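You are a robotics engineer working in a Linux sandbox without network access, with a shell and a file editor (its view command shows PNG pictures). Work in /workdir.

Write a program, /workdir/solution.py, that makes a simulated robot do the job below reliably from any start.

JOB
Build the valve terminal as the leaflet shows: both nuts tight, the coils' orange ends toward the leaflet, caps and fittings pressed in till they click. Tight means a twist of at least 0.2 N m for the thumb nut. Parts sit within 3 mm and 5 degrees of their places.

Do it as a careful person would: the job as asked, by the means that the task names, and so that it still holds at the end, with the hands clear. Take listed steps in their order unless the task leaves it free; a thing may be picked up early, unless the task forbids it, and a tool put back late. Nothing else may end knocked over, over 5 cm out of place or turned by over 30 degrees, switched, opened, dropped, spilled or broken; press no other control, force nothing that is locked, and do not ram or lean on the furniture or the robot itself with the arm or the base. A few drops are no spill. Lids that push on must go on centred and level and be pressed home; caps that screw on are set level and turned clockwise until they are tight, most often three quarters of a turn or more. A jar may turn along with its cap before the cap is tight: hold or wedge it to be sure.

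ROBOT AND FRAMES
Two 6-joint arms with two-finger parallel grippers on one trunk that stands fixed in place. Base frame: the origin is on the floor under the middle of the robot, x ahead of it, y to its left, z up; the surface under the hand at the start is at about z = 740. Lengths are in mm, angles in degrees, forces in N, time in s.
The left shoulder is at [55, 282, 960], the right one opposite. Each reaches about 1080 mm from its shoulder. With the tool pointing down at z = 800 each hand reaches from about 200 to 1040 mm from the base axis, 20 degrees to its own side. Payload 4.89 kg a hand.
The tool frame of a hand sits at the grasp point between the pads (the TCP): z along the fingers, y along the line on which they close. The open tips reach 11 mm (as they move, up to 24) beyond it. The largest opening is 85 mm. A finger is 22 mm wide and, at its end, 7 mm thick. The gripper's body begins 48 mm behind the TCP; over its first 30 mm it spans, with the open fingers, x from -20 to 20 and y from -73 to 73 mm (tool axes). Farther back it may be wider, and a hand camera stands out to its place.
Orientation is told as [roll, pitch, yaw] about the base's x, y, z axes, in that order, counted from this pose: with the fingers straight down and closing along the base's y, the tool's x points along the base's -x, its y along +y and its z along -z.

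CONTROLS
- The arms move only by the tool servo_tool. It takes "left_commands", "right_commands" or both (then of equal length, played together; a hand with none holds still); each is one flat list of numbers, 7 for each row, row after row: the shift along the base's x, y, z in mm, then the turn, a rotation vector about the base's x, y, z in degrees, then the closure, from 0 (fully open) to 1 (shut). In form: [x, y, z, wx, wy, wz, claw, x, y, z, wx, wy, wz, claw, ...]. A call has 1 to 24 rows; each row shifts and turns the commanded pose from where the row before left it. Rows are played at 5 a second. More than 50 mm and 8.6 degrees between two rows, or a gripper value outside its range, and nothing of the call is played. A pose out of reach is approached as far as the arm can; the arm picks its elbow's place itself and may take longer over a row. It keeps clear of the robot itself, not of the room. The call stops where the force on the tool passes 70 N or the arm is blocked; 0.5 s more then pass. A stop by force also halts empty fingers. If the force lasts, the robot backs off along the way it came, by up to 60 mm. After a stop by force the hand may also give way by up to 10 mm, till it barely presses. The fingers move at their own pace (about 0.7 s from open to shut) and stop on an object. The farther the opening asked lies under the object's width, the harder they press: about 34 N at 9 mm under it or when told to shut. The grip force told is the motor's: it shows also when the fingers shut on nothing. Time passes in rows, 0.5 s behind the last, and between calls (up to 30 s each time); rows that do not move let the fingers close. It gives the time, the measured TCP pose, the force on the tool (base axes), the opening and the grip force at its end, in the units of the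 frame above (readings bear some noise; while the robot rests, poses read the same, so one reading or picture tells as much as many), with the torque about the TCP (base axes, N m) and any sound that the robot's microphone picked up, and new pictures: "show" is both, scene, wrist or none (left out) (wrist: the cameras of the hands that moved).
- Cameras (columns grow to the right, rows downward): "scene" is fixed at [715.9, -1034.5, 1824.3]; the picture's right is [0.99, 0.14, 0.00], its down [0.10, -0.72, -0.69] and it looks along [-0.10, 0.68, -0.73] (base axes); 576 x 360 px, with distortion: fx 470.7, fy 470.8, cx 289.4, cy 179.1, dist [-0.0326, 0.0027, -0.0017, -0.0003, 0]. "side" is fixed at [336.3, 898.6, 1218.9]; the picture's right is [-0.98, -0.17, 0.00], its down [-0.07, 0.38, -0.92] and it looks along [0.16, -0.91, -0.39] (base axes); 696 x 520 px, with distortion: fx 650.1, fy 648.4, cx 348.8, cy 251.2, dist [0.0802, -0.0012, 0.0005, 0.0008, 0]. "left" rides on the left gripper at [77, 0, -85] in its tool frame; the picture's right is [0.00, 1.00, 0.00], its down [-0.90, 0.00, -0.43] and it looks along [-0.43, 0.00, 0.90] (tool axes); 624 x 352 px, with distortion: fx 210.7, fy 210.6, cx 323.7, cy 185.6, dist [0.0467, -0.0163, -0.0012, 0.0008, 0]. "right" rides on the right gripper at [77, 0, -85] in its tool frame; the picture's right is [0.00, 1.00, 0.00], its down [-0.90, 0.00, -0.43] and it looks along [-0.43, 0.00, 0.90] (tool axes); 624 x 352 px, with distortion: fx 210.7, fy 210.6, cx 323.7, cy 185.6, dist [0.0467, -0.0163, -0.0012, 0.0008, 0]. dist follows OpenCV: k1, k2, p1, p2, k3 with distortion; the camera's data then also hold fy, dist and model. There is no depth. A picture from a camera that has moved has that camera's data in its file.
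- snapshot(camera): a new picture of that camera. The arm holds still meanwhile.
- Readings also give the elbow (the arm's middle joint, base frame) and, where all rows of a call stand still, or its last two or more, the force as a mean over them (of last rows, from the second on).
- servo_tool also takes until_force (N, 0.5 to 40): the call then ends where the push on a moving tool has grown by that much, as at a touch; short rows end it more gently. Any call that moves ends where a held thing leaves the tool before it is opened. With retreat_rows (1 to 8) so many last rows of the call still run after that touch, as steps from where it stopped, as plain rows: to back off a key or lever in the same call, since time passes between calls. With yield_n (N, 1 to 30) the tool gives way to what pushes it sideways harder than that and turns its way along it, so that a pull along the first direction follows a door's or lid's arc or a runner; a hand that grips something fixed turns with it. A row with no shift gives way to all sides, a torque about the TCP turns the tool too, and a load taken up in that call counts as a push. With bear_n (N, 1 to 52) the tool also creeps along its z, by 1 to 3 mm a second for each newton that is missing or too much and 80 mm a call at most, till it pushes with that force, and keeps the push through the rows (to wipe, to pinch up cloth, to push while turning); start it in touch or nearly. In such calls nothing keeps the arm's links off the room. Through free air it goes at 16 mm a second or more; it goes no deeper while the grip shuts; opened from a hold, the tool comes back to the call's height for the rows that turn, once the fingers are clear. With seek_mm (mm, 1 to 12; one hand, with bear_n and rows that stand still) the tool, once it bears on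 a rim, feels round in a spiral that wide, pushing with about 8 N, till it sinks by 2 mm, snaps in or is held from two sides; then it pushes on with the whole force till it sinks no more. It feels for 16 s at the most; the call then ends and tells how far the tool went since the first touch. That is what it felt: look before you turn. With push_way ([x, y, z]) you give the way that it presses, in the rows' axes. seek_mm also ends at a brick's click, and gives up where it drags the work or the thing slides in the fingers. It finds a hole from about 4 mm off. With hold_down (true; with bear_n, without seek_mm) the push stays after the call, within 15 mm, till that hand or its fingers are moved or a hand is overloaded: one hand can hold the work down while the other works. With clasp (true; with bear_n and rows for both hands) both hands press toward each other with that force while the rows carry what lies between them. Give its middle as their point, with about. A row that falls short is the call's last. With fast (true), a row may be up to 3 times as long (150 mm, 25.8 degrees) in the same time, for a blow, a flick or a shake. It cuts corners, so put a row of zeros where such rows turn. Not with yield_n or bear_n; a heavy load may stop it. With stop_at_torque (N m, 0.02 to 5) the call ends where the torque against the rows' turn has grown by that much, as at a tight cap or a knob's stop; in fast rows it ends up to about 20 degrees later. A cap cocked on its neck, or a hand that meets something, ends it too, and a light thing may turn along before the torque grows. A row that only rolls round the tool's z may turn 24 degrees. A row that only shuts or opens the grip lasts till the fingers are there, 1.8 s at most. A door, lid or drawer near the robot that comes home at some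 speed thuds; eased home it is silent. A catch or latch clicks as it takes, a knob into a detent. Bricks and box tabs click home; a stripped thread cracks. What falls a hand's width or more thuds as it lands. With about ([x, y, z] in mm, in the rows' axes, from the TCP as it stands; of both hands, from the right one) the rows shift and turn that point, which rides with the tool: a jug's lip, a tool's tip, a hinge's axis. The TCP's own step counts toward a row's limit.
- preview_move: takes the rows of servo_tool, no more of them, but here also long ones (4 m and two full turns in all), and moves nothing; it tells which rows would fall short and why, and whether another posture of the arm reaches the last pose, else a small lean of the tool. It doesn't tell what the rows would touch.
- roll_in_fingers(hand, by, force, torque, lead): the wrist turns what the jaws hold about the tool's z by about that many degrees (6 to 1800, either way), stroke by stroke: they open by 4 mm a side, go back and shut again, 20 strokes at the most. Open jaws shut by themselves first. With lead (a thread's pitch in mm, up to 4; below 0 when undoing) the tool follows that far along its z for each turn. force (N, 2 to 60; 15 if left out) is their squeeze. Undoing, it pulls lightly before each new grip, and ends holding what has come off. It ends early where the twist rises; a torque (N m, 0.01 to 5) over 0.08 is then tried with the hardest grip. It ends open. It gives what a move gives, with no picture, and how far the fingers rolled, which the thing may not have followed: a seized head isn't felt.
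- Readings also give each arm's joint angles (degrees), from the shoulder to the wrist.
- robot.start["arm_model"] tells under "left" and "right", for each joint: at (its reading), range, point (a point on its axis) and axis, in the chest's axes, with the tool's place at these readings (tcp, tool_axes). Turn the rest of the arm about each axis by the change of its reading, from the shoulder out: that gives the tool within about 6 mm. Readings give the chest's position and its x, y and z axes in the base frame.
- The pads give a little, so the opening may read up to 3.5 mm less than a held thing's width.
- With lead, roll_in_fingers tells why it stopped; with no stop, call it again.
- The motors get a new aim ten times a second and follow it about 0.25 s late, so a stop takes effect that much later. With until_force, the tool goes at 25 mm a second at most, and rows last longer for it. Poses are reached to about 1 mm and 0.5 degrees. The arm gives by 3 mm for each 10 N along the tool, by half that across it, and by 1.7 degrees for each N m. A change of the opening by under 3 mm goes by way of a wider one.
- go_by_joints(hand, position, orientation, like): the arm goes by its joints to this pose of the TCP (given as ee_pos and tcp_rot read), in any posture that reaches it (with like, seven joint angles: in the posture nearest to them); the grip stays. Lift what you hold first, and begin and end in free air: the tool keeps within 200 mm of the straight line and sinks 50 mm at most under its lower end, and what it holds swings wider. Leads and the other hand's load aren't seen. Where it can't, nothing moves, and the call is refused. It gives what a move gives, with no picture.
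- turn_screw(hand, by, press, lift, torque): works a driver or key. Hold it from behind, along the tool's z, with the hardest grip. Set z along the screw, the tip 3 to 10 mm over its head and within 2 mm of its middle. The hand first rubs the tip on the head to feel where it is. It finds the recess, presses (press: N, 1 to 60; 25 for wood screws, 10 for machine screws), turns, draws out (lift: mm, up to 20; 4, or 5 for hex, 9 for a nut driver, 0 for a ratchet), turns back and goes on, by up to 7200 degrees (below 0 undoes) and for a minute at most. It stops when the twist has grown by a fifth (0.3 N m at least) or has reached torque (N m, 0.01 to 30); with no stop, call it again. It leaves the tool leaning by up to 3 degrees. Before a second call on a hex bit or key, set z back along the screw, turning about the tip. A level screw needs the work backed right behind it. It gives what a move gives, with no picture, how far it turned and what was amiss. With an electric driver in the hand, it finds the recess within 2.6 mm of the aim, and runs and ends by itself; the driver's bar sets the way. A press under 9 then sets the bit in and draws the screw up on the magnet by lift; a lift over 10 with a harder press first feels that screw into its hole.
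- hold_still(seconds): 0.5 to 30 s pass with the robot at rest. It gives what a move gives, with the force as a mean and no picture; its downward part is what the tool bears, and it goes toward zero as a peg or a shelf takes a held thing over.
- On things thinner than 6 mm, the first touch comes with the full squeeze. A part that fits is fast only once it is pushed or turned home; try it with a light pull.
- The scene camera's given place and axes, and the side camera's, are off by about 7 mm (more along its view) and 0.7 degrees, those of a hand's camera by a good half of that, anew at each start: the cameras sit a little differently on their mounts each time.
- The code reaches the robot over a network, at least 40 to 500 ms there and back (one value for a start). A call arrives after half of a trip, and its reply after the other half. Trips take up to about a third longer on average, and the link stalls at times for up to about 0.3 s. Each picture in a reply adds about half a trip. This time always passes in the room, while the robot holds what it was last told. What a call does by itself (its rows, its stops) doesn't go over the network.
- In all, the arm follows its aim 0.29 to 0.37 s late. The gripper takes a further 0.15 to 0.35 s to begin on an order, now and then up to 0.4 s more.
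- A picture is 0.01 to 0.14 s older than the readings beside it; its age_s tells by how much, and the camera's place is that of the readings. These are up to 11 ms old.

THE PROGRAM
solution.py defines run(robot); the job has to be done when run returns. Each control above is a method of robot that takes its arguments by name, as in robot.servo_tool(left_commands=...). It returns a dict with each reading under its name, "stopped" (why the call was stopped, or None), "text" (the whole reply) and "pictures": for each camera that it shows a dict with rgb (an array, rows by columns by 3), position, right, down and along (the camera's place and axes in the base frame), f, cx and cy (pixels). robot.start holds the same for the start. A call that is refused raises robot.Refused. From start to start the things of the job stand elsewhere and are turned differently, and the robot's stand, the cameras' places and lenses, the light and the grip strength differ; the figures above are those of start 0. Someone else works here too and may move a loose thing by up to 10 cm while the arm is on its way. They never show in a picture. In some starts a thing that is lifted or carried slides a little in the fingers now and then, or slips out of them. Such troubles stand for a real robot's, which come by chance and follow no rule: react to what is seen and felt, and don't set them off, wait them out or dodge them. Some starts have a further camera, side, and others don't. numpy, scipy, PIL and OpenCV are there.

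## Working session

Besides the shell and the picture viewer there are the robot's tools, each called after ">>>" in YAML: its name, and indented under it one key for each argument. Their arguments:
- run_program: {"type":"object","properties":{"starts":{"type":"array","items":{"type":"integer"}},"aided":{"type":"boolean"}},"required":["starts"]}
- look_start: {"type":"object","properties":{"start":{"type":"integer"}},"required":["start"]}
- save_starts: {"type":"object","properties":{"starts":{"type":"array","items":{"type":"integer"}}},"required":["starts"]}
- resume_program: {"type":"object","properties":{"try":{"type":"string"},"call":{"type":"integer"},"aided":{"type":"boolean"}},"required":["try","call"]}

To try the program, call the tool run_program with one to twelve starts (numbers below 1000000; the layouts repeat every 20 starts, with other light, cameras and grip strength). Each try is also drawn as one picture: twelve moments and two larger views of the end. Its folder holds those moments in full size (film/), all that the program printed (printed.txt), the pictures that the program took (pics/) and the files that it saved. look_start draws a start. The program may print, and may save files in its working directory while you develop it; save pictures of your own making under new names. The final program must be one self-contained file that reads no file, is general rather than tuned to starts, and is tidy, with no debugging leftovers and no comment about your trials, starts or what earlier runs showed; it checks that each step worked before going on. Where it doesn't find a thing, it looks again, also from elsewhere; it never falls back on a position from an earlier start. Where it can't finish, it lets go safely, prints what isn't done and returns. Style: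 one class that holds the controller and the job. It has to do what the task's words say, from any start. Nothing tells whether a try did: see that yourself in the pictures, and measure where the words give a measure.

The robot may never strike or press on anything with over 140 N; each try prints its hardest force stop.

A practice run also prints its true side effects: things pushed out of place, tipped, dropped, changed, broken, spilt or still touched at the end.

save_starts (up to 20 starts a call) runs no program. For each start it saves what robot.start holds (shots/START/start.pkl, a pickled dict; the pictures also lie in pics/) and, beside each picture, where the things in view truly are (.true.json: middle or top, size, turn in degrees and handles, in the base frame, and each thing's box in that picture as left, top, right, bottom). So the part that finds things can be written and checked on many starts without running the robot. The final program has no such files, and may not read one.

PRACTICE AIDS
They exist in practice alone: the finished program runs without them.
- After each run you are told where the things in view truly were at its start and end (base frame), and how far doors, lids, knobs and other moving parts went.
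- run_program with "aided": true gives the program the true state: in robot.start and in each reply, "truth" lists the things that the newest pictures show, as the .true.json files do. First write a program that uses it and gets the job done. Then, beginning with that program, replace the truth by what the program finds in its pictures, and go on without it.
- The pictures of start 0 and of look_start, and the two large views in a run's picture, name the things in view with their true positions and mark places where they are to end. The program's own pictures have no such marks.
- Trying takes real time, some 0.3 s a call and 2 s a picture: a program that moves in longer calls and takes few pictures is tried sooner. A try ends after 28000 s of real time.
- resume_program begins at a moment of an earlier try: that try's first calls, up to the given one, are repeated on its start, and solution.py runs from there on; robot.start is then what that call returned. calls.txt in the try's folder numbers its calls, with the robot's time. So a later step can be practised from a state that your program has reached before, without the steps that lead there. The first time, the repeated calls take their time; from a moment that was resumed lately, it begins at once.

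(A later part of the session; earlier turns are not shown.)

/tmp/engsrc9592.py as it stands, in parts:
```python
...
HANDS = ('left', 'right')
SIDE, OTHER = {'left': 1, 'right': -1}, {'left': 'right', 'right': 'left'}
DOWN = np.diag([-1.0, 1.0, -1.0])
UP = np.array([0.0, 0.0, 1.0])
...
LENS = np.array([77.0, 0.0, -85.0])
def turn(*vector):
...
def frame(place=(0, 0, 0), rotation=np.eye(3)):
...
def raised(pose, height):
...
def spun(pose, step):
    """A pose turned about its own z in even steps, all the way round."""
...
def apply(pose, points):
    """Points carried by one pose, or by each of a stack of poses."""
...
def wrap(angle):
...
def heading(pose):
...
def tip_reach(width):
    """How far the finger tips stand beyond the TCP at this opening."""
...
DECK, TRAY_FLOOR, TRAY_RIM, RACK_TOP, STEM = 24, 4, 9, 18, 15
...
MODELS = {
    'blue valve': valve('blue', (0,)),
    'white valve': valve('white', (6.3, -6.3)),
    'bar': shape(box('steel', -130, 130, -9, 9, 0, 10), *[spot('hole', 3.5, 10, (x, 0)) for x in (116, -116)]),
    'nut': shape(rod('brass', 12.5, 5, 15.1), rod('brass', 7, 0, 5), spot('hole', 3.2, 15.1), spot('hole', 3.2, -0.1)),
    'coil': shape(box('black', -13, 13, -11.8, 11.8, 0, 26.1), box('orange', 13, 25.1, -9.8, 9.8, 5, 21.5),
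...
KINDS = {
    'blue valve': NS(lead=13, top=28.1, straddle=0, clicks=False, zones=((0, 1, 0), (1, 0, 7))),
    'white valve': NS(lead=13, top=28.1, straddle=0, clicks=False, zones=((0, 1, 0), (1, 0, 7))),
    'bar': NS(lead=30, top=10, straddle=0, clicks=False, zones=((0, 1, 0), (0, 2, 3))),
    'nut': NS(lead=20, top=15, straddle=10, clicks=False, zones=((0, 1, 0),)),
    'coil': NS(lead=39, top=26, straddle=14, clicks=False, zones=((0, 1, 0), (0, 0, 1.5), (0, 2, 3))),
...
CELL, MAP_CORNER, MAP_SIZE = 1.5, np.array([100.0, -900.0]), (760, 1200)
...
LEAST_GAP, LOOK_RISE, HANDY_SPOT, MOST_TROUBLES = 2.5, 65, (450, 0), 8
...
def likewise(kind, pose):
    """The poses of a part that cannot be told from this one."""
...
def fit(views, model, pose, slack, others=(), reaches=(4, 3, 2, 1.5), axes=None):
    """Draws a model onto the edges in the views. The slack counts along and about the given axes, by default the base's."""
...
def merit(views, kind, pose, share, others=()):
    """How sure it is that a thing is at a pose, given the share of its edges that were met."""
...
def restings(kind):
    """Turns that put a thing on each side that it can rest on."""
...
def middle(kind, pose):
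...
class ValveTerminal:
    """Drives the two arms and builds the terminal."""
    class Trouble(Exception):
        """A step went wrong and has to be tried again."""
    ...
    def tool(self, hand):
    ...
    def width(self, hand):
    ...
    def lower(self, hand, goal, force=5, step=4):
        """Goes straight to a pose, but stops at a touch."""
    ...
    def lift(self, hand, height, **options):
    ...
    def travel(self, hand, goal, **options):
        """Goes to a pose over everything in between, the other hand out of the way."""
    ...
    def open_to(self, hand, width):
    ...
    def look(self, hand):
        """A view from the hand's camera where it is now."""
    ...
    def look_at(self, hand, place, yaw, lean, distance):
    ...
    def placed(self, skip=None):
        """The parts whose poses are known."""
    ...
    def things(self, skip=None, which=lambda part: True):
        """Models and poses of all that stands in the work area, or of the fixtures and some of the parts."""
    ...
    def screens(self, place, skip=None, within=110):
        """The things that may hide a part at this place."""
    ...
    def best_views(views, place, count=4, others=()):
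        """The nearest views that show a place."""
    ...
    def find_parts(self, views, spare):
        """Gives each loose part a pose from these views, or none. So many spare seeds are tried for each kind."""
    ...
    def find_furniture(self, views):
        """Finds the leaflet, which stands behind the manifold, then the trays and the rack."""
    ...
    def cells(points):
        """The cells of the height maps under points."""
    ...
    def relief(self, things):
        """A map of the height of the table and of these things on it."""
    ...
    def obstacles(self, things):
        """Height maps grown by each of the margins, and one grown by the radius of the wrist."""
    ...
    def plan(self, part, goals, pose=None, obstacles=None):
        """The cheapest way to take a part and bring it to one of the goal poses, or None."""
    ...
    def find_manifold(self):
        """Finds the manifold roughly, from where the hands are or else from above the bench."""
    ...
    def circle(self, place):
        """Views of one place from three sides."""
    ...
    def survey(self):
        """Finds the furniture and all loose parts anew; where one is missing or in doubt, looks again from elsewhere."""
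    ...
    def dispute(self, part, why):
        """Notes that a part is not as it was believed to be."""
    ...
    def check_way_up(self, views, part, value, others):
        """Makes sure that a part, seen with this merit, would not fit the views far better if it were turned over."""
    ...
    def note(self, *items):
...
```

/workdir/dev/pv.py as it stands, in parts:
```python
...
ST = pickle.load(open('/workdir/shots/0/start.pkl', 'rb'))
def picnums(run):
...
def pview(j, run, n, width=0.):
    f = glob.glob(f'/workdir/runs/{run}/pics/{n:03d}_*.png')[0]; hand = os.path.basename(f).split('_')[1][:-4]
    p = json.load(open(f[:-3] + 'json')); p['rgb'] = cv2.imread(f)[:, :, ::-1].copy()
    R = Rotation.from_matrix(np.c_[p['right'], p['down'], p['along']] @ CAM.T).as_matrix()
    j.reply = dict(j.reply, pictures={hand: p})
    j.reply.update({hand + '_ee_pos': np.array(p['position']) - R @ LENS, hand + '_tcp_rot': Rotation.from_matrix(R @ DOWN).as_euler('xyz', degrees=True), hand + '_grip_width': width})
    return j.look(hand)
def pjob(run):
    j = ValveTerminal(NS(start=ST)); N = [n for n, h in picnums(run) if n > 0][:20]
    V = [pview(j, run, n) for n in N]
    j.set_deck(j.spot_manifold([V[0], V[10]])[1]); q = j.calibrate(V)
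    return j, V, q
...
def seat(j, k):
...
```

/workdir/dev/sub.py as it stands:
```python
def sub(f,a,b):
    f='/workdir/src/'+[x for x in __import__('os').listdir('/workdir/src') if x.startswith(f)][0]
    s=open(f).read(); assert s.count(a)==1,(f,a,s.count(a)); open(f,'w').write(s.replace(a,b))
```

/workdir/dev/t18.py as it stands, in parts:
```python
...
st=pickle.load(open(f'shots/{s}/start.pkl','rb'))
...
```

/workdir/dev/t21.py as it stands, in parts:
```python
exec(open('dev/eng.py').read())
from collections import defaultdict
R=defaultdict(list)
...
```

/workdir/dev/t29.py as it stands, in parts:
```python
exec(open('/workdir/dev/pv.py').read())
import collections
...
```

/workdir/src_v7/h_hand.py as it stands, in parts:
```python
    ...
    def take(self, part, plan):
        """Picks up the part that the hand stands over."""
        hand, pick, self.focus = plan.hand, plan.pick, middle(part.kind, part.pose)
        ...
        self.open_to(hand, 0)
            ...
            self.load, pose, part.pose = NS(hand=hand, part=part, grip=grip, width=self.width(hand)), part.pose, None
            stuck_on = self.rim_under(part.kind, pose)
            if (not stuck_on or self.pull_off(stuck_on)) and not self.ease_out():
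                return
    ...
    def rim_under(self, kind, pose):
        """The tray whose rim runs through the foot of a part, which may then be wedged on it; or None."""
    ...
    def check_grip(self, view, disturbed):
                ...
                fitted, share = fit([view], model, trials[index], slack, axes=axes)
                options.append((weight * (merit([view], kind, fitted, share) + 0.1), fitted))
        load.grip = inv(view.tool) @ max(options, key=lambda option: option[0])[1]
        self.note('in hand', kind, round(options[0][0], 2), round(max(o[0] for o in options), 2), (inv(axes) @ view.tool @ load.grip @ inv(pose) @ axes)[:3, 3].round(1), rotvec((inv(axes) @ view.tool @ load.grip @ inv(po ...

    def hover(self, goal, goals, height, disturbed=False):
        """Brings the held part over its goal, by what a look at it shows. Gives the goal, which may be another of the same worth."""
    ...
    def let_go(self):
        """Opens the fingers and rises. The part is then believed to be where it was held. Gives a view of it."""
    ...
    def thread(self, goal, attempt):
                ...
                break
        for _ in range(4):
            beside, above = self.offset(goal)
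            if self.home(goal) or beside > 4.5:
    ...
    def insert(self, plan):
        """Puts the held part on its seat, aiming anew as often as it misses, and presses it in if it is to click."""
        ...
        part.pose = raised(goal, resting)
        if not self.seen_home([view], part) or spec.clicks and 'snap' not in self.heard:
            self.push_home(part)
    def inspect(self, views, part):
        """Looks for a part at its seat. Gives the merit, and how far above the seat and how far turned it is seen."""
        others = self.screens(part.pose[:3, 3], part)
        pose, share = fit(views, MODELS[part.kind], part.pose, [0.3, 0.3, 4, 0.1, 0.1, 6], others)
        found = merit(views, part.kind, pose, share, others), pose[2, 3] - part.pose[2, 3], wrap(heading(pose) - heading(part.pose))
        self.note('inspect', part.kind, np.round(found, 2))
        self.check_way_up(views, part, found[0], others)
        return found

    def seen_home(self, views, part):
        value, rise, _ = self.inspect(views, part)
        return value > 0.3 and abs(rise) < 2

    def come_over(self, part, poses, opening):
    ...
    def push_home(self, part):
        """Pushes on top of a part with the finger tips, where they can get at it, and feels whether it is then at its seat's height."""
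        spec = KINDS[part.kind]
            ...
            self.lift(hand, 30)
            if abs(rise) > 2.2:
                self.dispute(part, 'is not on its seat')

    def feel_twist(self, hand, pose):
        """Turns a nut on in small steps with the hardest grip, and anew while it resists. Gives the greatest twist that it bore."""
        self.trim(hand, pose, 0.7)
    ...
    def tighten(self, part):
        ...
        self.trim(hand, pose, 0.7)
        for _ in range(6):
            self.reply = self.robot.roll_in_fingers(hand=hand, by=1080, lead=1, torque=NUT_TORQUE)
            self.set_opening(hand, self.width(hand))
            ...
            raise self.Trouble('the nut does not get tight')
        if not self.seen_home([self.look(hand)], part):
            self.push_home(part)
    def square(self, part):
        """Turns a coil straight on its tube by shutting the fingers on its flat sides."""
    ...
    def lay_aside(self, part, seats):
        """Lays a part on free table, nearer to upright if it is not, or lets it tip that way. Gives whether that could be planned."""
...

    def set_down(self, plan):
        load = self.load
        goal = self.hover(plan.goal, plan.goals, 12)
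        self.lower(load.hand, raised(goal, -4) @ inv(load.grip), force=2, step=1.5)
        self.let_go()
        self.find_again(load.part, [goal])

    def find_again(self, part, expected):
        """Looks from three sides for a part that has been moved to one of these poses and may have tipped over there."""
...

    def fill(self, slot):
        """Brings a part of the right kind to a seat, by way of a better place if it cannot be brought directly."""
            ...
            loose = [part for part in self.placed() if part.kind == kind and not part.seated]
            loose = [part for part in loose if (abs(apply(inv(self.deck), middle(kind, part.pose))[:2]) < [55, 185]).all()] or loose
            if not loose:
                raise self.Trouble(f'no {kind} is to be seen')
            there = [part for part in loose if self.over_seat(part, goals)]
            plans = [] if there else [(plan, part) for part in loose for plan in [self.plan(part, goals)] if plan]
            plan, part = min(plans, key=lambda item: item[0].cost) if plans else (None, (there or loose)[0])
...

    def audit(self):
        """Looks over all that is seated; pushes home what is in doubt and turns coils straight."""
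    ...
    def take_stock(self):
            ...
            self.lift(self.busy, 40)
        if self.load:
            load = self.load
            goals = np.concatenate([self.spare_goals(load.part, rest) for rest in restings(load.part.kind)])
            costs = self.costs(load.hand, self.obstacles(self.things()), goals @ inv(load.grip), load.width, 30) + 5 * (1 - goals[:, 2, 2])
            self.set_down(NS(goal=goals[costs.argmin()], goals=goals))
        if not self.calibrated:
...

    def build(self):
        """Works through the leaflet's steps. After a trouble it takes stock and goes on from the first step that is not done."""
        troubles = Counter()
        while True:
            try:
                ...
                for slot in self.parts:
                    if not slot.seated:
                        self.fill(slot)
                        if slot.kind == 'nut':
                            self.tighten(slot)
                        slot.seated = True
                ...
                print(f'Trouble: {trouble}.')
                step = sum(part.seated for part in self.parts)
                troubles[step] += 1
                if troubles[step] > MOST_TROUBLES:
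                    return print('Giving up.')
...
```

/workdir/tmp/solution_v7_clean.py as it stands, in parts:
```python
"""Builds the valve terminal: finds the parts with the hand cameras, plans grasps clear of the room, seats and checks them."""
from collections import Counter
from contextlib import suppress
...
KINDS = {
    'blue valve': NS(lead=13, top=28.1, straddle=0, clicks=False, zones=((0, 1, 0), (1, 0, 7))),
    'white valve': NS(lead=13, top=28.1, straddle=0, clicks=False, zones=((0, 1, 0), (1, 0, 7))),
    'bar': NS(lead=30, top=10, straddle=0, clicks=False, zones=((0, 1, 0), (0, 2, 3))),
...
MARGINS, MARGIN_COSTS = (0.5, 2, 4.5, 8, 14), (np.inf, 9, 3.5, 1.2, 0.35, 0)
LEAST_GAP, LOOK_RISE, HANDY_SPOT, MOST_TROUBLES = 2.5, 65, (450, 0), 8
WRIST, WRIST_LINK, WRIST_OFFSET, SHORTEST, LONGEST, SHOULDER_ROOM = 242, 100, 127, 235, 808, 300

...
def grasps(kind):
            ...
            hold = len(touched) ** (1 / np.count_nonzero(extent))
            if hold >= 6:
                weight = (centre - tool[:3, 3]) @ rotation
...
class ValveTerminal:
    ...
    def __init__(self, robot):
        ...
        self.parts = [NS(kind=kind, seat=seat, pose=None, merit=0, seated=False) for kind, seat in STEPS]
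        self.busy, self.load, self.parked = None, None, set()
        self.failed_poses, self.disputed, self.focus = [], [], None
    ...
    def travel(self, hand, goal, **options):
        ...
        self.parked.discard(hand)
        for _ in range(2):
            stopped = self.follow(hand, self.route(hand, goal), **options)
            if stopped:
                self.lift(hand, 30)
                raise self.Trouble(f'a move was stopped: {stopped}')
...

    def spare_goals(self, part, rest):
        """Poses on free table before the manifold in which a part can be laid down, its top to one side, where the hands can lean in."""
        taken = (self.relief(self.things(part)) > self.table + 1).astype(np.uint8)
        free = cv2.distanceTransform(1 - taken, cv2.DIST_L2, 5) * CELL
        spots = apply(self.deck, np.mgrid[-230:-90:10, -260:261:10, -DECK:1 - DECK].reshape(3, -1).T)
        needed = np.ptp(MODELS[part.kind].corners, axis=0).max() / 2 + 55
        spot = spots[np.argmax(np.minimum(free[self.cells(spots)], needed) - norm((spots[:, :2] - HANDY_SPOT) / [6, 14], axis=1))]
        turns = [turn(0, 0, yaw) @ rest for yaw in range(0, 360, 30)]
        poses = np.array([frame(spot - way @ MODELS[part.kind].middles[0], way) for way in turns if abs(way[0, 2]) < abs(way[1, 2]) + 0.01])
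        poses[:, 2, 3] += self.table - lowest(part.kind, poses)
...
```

View /workdir/tmp/a.png

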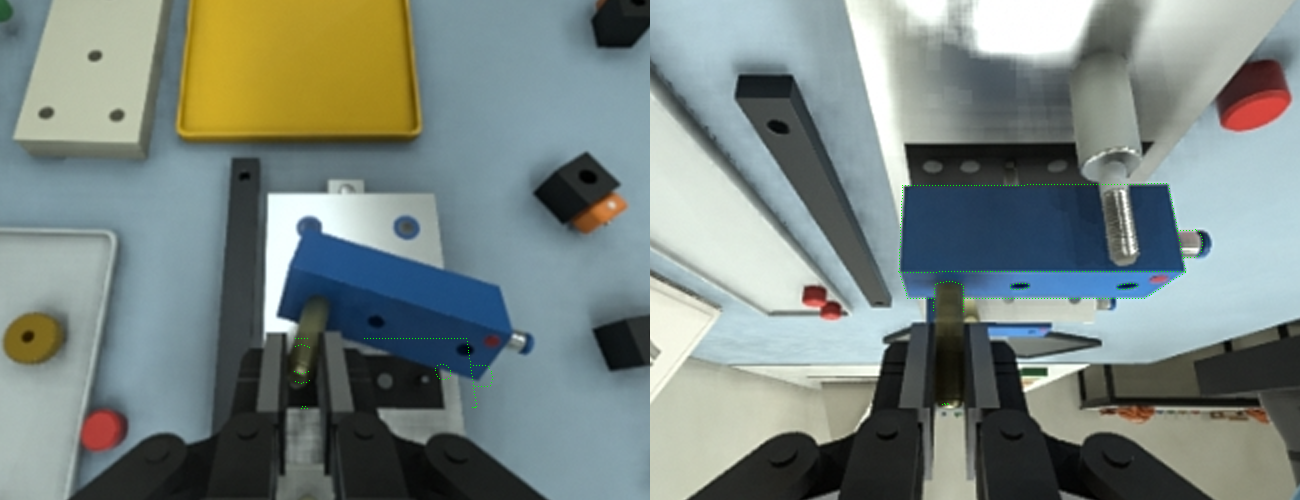

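```bash
cd /workdir && python3 - <<'EOF'
import sys; sys.path.insert(0,'dev')
from sub import sub
# grasps
sub('b_', """    'blue valve': NS(lead=13, top=28.1, straddle=0, clicks=False, zones=((0, 1, 0), (1, 0, 7))),
    'white valve': NS(lead=13, top=28.1, straddle=0, clicks=False, zones=((0, 1, 0), (1, 0, 7))),""",
"""    'blue valve': NS(lead=13, top=28.1, straddle=0, clicks=False, zones=((0, 1, 0), (0, 2, 3), (1, 0, 7))),
    'white valve': NS(lead=13, top=28.1, straddle=0, clicks=False, zones=((0, 1, 0), (0, 2, 3), (1, 0, 7))),""")
sub('b_', "            if hold >= 6:", "            if hold >= (TUBE_HOLD if solid else LEAST_HOLD):")
sub('b_', "LEAST_GAP, LOOK_RISE, HANDY_SPOT, MOST_TROUBLES = 2.5, 65, (450, 0), 8\n",
 "LEAST_GAP, LEAST_HOLD, TUBE_HOLD, LOOK_RISE, DANGLE, HANDY_SPOT = 2.5, 6, 16, 65, 190, (450, 0)\nMOST_TROUBLES, PATIENCE = 8, 1500\n")
# spare spot
sub('f_', '''    def spare_goals(self, part, rest):
        """Poses on free table before the manifold in which a part can be laid down, its top to one side, where the hands can lean in."""
        taken = (self.relief(self.things(part)) > self.table + 1).astype(np.uint8)
        free = cv2.distanceTransform(1 - taken, cv2.DIST_L2, 5) * CELL
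        spots = apply(self.deck, np.mgrid[-230:-90:10, -260:261:10, -DECK:1 - DECK].reshape(3, -1).T)
        needed = np.ptp(MODELS[part.kind].corners, axis=0).max() / 2 + 55
        spot = spots[np.argmax(np.minimum(free[self.cells(spots)], needed) - norm((spots[:, :2] - HANDY_SPOT) / [6, 14], axis=1))]
        turns = [turn(0, 0, yaw) @ rest for yaw in range(0, 360, 30)]
''', '''    def spare_spot(self, part):
        """A place on free table before the manifold, with room for a part and for the hands to lean in."""
        taken = (self.relief(self.things(part)) > self.table + 1).astype(np.uint8)
        free = cv2.distanceTransform(1 - taken, cv2.DIST_L2, 5) * CELL
        spots = apply(self.deck, np.mgrid[-230:-90:10, -260:261:10, -DECK:1 - DECK].reshape(3, -1).T)
        needed = np.ptp(MODELS[part.kind].corners, axis=0).max() / 2 + 55
        return spots[np.argmax(np.minimum(free[self.cells(spots)], needed) - norm((spots[:, :2] - HANDY_SPOT) / [6, 14], axis=1))]

    def spare_goals(self, part, rest):
        """Poses in which a part can be laid down on the spare spot, its top to one side."""
        spot, turns = self.spare_spot(part), [turn(0, 0, yaw) @ rest for yaw in range(0, 360, 30)]
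''')
# in-hand check
sub('h_', '''                options.append((weight * (merit([view], kind, fitted, share) + 0.1), fitted))
        load.grip = inv(view.tool) @ max(options, key=lambda option: option[0])[1]
        self.note('in hand', kind, round(options[0][0], 2), round(max(o[0] for o in options), 2), ''',
'''                options.append((weight * (merit([view], kind, fitted, share) + 0.1), share, fitted))
        value, share, fitted = max(options, key=lambda option: option[0])
        load.grip = inv(view.tool) @ fitted
        self.note('in hand', kind, round(options[0][0], 2), round(value, 2), round(share, 2), ''')
sub('h_', '''    def hover(self, goal''', '''        if value < 0.3 and share < 0.25:
            self.load = None
            raise self.Trouble(f'the {kind} has shifted in the fingers')

    def hover(self, goal''')
sub('h_', '''[1].round(1))

        if value < 0.3''', '''[1].round(1))
        if value < 0.3''')
# seat checks
sub('h_', '''        """Looks for a part at its seat. Gives the merit, and how far above the seat and how far turned it is seen."""
        others = self.screens(part.pose[:3, 3], part)
        pose, share = fit(views, MODELS[part.kind], part.pose, [0.3, 0.3, 4, 0.1, 0.1, 6], others)
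        found = merit(views, part.kind, pose, share, others), pose[2, 3] - part.pose[2, 3], wrap(heading(pose) - heading(part.pose))
        self.note('inspect', part.kind, np.round(found, 2))
        self.check_way_up(views, part, found[0], others)
        return found

    def seen_home(self, views, part):
        value, rise, _ = self.inspect(views, part)
        return value > 0.3 and abs(rise) < 2
''', '''        """Looks for a part at its seat: whether it is plainly home or plainly astray, how far above the seat and how far turned."""
        others = self.screens(part.pose[:3, 3], part)
        pose, share = fit(views, MODELS[part.kind], part.pose, [0.3, 0.3, 4, 0.1, 0.1, 6], others)
        value, rise = merit(views, part.kind, pose, share, others), pose[2, 3] - part.pose[2, 3]
        self.note('inspect', part.kind, len(views), np.round([value, share, rise, wrap(heading(pose) - heading(part.pose))], 2))
        self.check_way_up(views, part, value, others)
        return NS(home=(value > 0.3 or share > 0.45) and abs(rise) < 2, astray=value < 0.25 and share < 0.33,
                  turned=wrap(heading(pose) - heading(part.pose)))
''')
sub('h_', "how far above the seat and how far turned.", "and how far it is turned.")
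sub('h_', "        if not self.seen_home([view], part) or spec", "        if not self.inspect([view], part).home or spec")
sub('h_', "        if not self.seen_home([self.look(hand)], part):", "        if not self.inspect([self.look(hand)], part).home:")
sub('h_', '''"""Pushes on top of a part with the finger tips, where they can get at it, and feels whether it is then at its seat's height."""''',
 '''"""Pushes on top of a part with the finger tips, where they can get at it; then feels and sees whether it is on its seat."""''')
sub('h_', '''            if abs(rise) > 2.2:
                self.dispute(part, 'is not on its seat')
''', '''            if abs(rise) > 2.2:
                self.dispute(part, 'is not at the height of its seat')
        if self.inspect(self.circle(part.pose[:3, 3]), part).astray:
            self.dispute(part, 'is not to be seen on its seat')
''')
sub('h_', '''        for _ in range(6):
            self.reply = self.robot.roll_in_fingers''', '''        for _ in range(4):
            self.reply = self.robot.roll_in_fingers''')
sub('h_', '''        goal = self.hover(plan.goal, plan.goals, 12)
        self.lower(load.hand, raised(goal, -4) @ inv(load.grip), force=2, step=1.5)
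        self.let_go()
        self.find_again(load.part, [goal])
''', '''        goal = raised(self.hover(raised(plan.goal, 4), raised(plan.goals, 4), 8), -4)
        self.lower(load.hand, raised(goal, -4) @ inv(load.grip), force=2, step=1.5)
        self.let_go()
        self.find_again(load.part, [goal])

    def put_away(self, hand):
        """Carries what the fingers hold high to the spare spot and lowers it till it touches, however it hangs in them."""
        self.load, spot = None, self.spare_spot(self.last_held)
        poses = spun(frame(spot + (tip_reach(0) + 5) * UP, DOWN), 30)
        pose = poses[self.costs(hand, self.obstacles(self.things()), poses, self.width(hand), DANGLE).argmin()]
        self.lift(hand, max(pose[2, 3] + DANGLE - self.tool(hand)[2, 3], 0))
        self.travel(hand, raised(pose, DANGLE), step=30)
        self.lower(hand, pose, force=3)
        self.open_to(hand, self.width(hand) + 25)
        self.lift(hand, 80)
        self.focus = spot

    def free_hand(self):
        """Raises the hand that was at work and puts down what it still holds, upright if it can."""
        hand, load = self.busy, self.load
        self.lift(hand, 40, still=3)
        if load:
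            goals = np.concatenate([self.spare_goals(load.part, rest) for rest in restings(load.part.kind)])
            poses = raised(goals, 4) @ inv(load.grip)
            costs = self.costs(hand, self.obstacles(self.things()), poses, load.width, 30) + 5 * (1 - goals[:, 2, 2])
            if np.isfinite(costs.min()):
                return self.set_down(NS(goal=goals[costs.argmin()], goals=goals))
        if self.last_held and self.claw[hand] == 1 and self.width(hand) > 2:
            self.put_away(hand)
''')
sub('h_', '''            stuck_on = self.rim_under(part.kind, pose)
''', '''            self.last_held, stuck_on = part, self.rim_under(part.kind, pose)
''')
sub('d_', "self.busy, self.load, self.parked = None, None, set()", "self.busy, self.load, self.last_held, self.parked = None, None, None, set()")
sub('h_', '''    def set_down(self, plan):
''', '''    def set_down(self, plan):
        """Sets the held part down on the table and sees how it has come to rest."""
''')
# job
sub('h_', '''    def fill(self, slot):''', '''    def on_manifold(self):
        """The loose parts that lie on the manifold."""
        return [part for part in self.placed()
                if not part.seated and (abs(apply(inv(self.deck), middle(part.kind, part.pose))[:2]) < [55, 185]).all()]

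    def fill(self, slot):''')
sub('h_', '''            loose = [part for part in loose if (abs(apply(inv(self.deck), middle(kind, part.pose))[:2]) < [55, 185]).all()] or loose
''', '''            loose = [part for part in self.on_manifold() if part.kind == kind] or loose
''')
sub('h_', '''            plans = [] if there else''', '''            strays = [] if there else [part for part in self.on_manifold() if part.kind != kind]
            if any(self.lay_aside(part, likewise(part.kind, self.deck @ part.seat)) for part in strays):
                continue
            plans = [] if there else''')
s=open('/workdir/src/h_hand.py').read()
i=s.index('    def audit(self):'); k=s.index('    def build(self):')
s=s[:i]+'''    def overview(self, stations):
        """Inspects each seated part, in views from two sides at these stations along the manifold."""
        views = [self.look_at(self.busy, apply(self.deck, (0, y, 30)), yaw, (0, 0), 190)
                 for y in stations for yaw in (0, 100 * SIDE[self.busy])]
        return [(part, self.inspect(self.best_views(views, apply(part.pose, (0, 0, KINDS[part.kind].top))), part))
                for part in self.parts if part.seated]

    def review(self):
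        """Sees that the valves and the bar have not been knocked off their seats, as long as no nut clamps them."""
        kinds = {part.kind for part in self.parts if part.seated}
        for part, seen in self.overview((50, -50)) if kinds and 'nut' not in kinds else ():
            if seen.astray:
                for other in self.parts:
                    other.seated = other.seated and other.kind != 'bar'
                self.dispute(part, 'is no longer on its seat')

    def audit(self):
        """Looks over all that is seated; turns coils straight and pushes home what is in doubt."""
        for part, seen in self.overview((120, 0, -120)):
            if part.kind == 'coil' and (abs(seen.turned) > 2.5 or seen.astray):
                self.square(part)
            if not seen.home:
                self.push_home(part)

    def take_stock(self):
        """Frees the hand, if it was at work, and finds everything anew."""
        if self.busy:
            self.free_hand()
        if not self.calibrated:
            self.find_manifold()
        self.review()
        self.survey()

'''+s[k:]
open('/workdir/src/h_hand.py','w').write(s)
sub('h_', '''        troubles = Counter()
        while True:''', '''        troubles = defaultdict(list)
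        while True:''')
sub('h_', '''                    if not slot.seated:
                        self.fill(slot)''', '''                    if not slot.seated:
                        if slot.kind == 'bar':
                            self.review()
                        self.fill(slot)''')
sub('h_', '''                step = sum(part.seated for part in self.parts)
                troubles[step] += 1
                if troubles[step] > MOST_TROUBLES:''', '''                times = troubles[sum(part.seated for part in self.parts)]
                times.append(self.reply['clock'])
                if len(times) > MOST_TROUBLES or times[-1] - times[0] > PATIENCE:''')
sub('a_', 'from collections import Counter', 'from collections import defaultdict')
sub('h_', '''        if self.load:
            with suppress(self.Trouble):
                self.lower(self.load.hand, raised(self.tool(self.load.hand), -300), force=3)
                self.let_go()
''', '''        for _ in range(2):
            with suppress(self.Trouble):
                self.free_hand()
''')
EOF
sed -n '/    def on_manifold/,$p' src/h_hand.py; grep -h " w 0\.\| w -\| w 1\." runs/023_start112/log.txt | sed 's/.* w /w /' | cut -c1-6 | sort | uniq -c
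```

```text
    def on_manifold(self):
        """The loose parts that lie on the manifold."""
        return [part for part in self.placed()
                if not part.seated and (abs(apply(inv(self.deck), middle(part.kind, part.pose))[:2]) < [55, 185]).all()]

    def fill(self, slot):
        """Brings a part of the right kind to a seat, by way of a better place if it cannot be brought directly."""
        kind, goals = slot.kind, likewise(slot.kind, self.deck @ slot.seat)
        for attempt in range(6):
            loose = [part for part in self.placed() if part.kind == kind and not part.seated]
            loose = [part for part in self.on_manifold() if part.kind == kind] or loose
            if not loose:
                raise self.Trouble(f'no {kind} is to be seen')
            there = [part for part in loose if self.over_seat(part, goals)]
            strays = [] if there else [part for part in self.on_manifold() if part.kind != kind]
            if any(self.lay_aside(part, likewise(part.kind, self.deck @ part.seat)) for part in strays):
                continue
            plans = [] if there else [(plan, part) for part in loose for plan in [self.plan(part, goals)] if plan]
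            plan, part = min(plans, key=lambda item: item[0].cost) if plans else (None, (there or loose)[0])
            self.note('plan', kind, plan and (plan.hand, round(plan.cost, 1), plan.pick[:3, 3].round(), self.attitude(plan.hand, plan.pick)[3:].round(), self.attitude(plan.hand, plan.goal @ plan.grasp.tool)[3:].round(), round(plan.opening)))
            slot.pose, part.pose = part.pose, slot.pose
            if there:
                slot.pose = goals[0]
                return None if kind == 'nut' else self.push_home(slot)
            if kind == 'bar' and (not plan or plan.cost > 8 and not attempt) and self.drag(slot, goals):
                continue
            plan = plan and self.aim(slot, plan)
            if plan:
                self.take(slot, plan)
                return self.insert(plan)
            if not (self.lay_aside(slot, goals) or self.drag(slot, goals)):
                break
        self.dispute(slot, 'cannot be gripped where it is')

    def overview(self, stations):
        """Inspects each seated part, in views from two sides at these stations along the manifold."""
        views = [self.look_at(self.busy, apply(self.deck, (0, y, 30)), yaw, (0, 0), 190)
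                 for y in stations for yaw in (0, 100 * SIDE[self.busy])]
        return [(part, self.inspect(self.best_views(views, apply(part.pose, (0, 0, KINDS[part.kind].top))), part))
                for part in self.parts if part.seated]

    def review(self):
        """Sees that the valves and the bar have not been knocked off their seats, as long as no nut clamps them."""
        kinds = {part.kind for part in self.parts if part.seated}
        for part, seen in self.overview((50, -50)) if kinds and 'nut' not in kinds else ():
            if seen.astray:
                for other in self.parts:
                    other.seated = other.seated and other.kind != 'bar'
                self.dispute(part, 'is no longer on its seat')

    def audit(self):
        """Looks over all that is seated; turns coils straight and pushes home what is in doubt."""
        for part, seen in self.overview((120, 0, -120)):
            if part.kind == 'coil' and (abs(seen.turned) > 2.5 or seen.astray):
                self.square(part)
            if not seen.home:
                self.push_home(part)

    def take_stock(self):
        """Frees the hand, if it was at work, and finds everything anew."""
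        if self.busy:
            self.free_hand()
        if not self.calibrated:
            self.find_manifold()
        self.review()
        self.survey()

    def build(self):
        """Works through the leaflet's steps. After a trouble it takes stock and goes on from the first step that is not done."""
        troubles = defaultdict(list)
        while True:
            try:
                self.take_stock()
                for slot in self.parts:
                    if not slot.seated:
                        if slot.kind == 'bar':
                            self.review()
                        self.fill(slot)
                        if slot.kind == 'nut':
                            self.tighten(slot)
                        slot.seated = True
                return self.audit()
            except (self.Trouble, self.robot.Refused) as trouble:
                print(f'Trouble: {trouble}.')
                times = troubles[sum(part.seated for part in self.parts)]
                times.append(self.reply['clock'])
                if len(times) > MOST_TROUBLES or times[-1] - times[0] > PATIENCE:
                    return print('Giving up.')

    def run(self):
        self.build()
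        for _ in range(2):
            with suppress(self.Trouble):
                self.free_hand()
        for hand in HANDS:
            self.park(hand)
        missing = [part.kind for part in self.parts if not part.seated]
        print('Not done: ' + ', '.join(missing) + '.' if missing else 'The valve terminal is built.')


def run(robot):
    ValveTerminal(robot).run()
    148 w 0.0 
```

>>> save_starts:
  starts: [204,206,212]

```text
shots/204: start.pkl, pics/000_scene.true.json, pics/000_right.true.json, pics/000_left.true.json, pics/000_side.true.json
shots/206: start.pkl, pics/000_scene.true.json, pics/000_right.true.json, pics/000_left.true.json, pics/000_side.true.json
shots/212: start.pkl, pics/000_scene.true.json, pics/000_right.true.json, pics/000_left.true.json, pics/000_side.true.json
```

```bash
cd /workdir && python3 - <<'EOF'
import sys; sys.path.insert(0,'dev')
from sub import sub
sub('h_', '''        if self.busy:
            self.free_hand()
        if not self.calibrated:''', '''        self.free_hand()
        if not self.calibrated:''')
sub('h_', '''        hand, load = self.busy, self.load
        self.lift(hand, 40, still=3)
''', '''        hand, load = self.busy, self.load
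        if hand:
            self.lift(hand, 40, still=3)
''')
sub('h_', '"""Frees the hand, if it was at work, and finds everything anew."""', '"""Frees the hand and finds everything anew."""')
sub('h_', "(value > 0.3 or share > 0.45)", "(value > 0.3 or share > 0.4)")
s=open('dev/pv.py').read()
s=s.replace("np.array(p['position']) - R @ LENS,", "np.array(p['position']) - R @ LENS - j.delta[hand],")
s=s.replace("    j = ValveTerminal(NS(start=ST)); N = [n for n, h in picnums(run) if n > 0][:20]\n",
"""    st = pickle.load(open(f'/workdir/shots/{run.split("start")[1]}/start.pkl', 'rb')); j = ValveTerminal(NS(start=st))
    j.delta = {h: np.array(st['pictures'][h]['position']) - apply(j.tool(h), LENS) for h in HANDS}
    P = [x for x in picnums(run) if x[0] > 0]; k = next(i for i in range(9) if len({h for n, h in P[i:i + 10]}) == 1 and P[i + 10][1] != P[i][1]); N = [n for n, h in P[k:k + 20]]
""")
open('dev/pv.py','w').write(s)
EOF
cat > dev/mkstate.py <<'EOF'
# RUN -> tmp/job_RUN.pkl: calibration, furniture and first survey of a try without hook
exec(open('/workdir/dev/pv.py').read())
run = sys.argv[1]; j, V, q = pjob(run); print(run, j.delta, q, j.deck[:3, 3], flush=True)
j.find_furniture(V); j.find_parts(V, 5)
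print([(p.kind, round(p.merit, 2)) for p in j.parts])
pickle.dump(NS(mount=j.mount, balance=j.balance, fixtures=j.fixtures, parts=j.parts, delta=j.delta), open(f'/workdir/tmp/job_{run}.pkl', 'wb'))
EOF
export OMP_NUM_THREADS=1 OPENBLAS_NUM_THREADS=1; python3 dev/mkstate.py 024_start204 & python3 dev/mkstate.py 024_start206; wait; cat dev/t18.py
```

```text
024_start206 {'left': array([-0.1,  1.3, -1. ]), 'right': array([ 0.6, -1. , -0.5])} 0.7562000154862828 [597.67 -60.07 764.3 ]
024_start204 {'left': array([ 0.4 , -0.87, -0.2 ]), 'right': array([-0.5 ,  0.69, -0.4 ])} 0.8415381383529822 [ 547.9  -159.42  764.34]
[('blue valve', 0.79), ('white valve', 0.72), ('white valve', 0.56), ('blue valve', 0.69), ('bar', 0.79), ('nut', 0.79), ('nut', 0.73), ('coil', 0.77), ('coil', 0.72), ('coil', 0.59), ('coil', 0.59), ('cap', 0.79), ('cap', 0.76), ('cap', 0.76), ('cap', 0.76), ('silencer', 0.77), ('silencer', 0.68), ('gauge', 0.71), ('green fitting', 0.75)]
[('blue valve', 0.84), ('white valve', 0.85), ('white valve', 0.75), ('blue valve', 0.71), ('bar', 0.79), ('nut', 0.78), ('nut', 0.74), ('coil', 0.83), ('coil', 0.81), ('coil', 0.8), ('coil', 0.72), ('cap', 0.81), ('cap', 0.8), ('cap', 0.76), ('cap', 0.72), ('silencer', 0.69), ('silencer', 0.68), ('gauge', 0.58), ('green fitting', 0.62)]
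exec(open('dev/eng.py').read())
s=int(sys.argv[1]); rng=np.random.default_rng(s)
st=pickle.load(open(f'shots/{s}/start.pkl','rb'))
for idx in (0,3,4,5,7,8,10,11,12,14,15,16,17,18):
    j=ValveTerminal(NS(start=st)); j.fixtures,j.parts=pickle.load(open(f'tmp/det_{s}.pkl','rb')); j.set_deck(j.fixtures['manifold']); j.busy='right'
    for p in j.parts[:idx]: p.pose,p.seated=j.deck@p.seat,True
    part=j.parts[idx]; kind=part.kind; goals=likewise(kind,j.deck@part.seat); out=[]; t=time.time()
    for ri,rest in enumerate(restings(kind)):
        if ri==0: continue
        G=j.spare_goals(part,rest); part.pose=G[rng.integers(len(G))]; chain=''
        for step in range(5):
            pl=j.plan(part,goals)
            if pl: chain+='ok%.0f'%pl.cost; break
            got=[]
            j.take=j.aim=lambda p,plan: plan
            j.set_down=lambda plan: got.append(plan)
            if not j.lay_aside(part,goals): chain+='FAIL'; break
            part.pose=got[0].goal; chain+="t%.0f(%.0f)>"%(tilt(part.pose),got[0].cost)
            if round(tilt(part.pose)) in (45,105): G=j.spare_goals(part,restings(kind)[int(tilt(part.pose)>90)]); part.pose=G[rng.integers(len(G))]
        out.append(f'r{ri}:'+chain)
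    print(idx,kind,' '.join(out),'%.0fs'%(time.time()-t),flush=True)
```

```bash
cd /workdir && ls && ls src dev tmp | head -150
```

```text
dev
pics
runs
shots
solution.py
src
src_v1
src_v2
src_v4
src_v5
src_v6
src_v7
start0
tmp
dev:
base.py
build.py
cal0.py
cal1.py
cl.sh
det.sh
ends.py
eng.py
exp.py
grips.py
hook.py
lg.sh
mkstate.py
mp.py
nt.sh
pv.py
replay.py
rolls.py
shape.py
short.py
stat.py
sub.py
survey_prog.py
t1.py
t10.py
t11.py
t12.py
t13.py
t14.py
t15.py
t16.py
t17.py
t18.py
t19.py
t2.py
t20.py
t21.py
t22.py
t23.py
t24.py
t25.py
t26.py
t27.py
t28.py
t29.py
t3.py
t30.py
t4.py
t5.py
t6.py
t7.py
t8.py
t9.py
twists.py
vis.py
x1.py
x2.py
x3.py

src:
a_geom.py
b_models.py
c_see.py
d_ctrl.py
e_find.py
f_plan.py
g_job.py
h_hand.py

tmp:
a.png
b.png
cal0.pkl
cal1.pkl
cal_0.pkl
cal_1.pkl
cal_10.pkl
cal_12.pkl
cal_13.pkl
cal_14.pkl
cal_17.pkl
cal_19.pkl
cal_2.pkl
cal_6.pkl
cal_9.pkl
col.pkl
det_0.pkl
det_1.pkl
det_10.pkl
det_12.pkl
det_13.pkl
det_14.pkl
det_17.pkl
det_19.pkl
det_2.pkl
det_6.pkl
det_9.pkl
engsrc.py
f_022_start31_203.png
f_022_start60_167.png
f_022_start62_219.png
f_022_start68_173.png
f_023_start102_200.png
fix0.pkl
fix1.pkl
fur_0.pkl
fur_1.pkl
fur_10.pkl
fur_12.pkl
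fur_13.pkl
fur_14.pkl
fur_17.pkl
fur_19.pkl
fur_2.pkl
fur_6.pkl
fur_9.pkl
green.pkl
grips.pkl
h179.png
h300.png
inhand.txt
job_024_start204.pkl
job_024_start206.pkl
man.pkl
mont.py
o1
o1.txt
o2
o2.txt
okposes.npy
rp.txt
seat_022_start11.pkl
seat_022_start31.pkl
seat_022_start60.pkl
seat_022_start61.pkl
seat_022_start62.pkl
seat_022_start63.pkl
seat_022_start64.pkl
seat_022_start65.pkl
seat_022_start66.pkl
seat_022_start67.pkl
seat_022_start68.pkl
seat_022_start70.pkl
seat_023_start101.pkl
seat_023_start102.pkl
seat_023_start105.pkl
seat_023_start108.pkl
seat_023_start109.pkl
seat_023_start111.pkl
```

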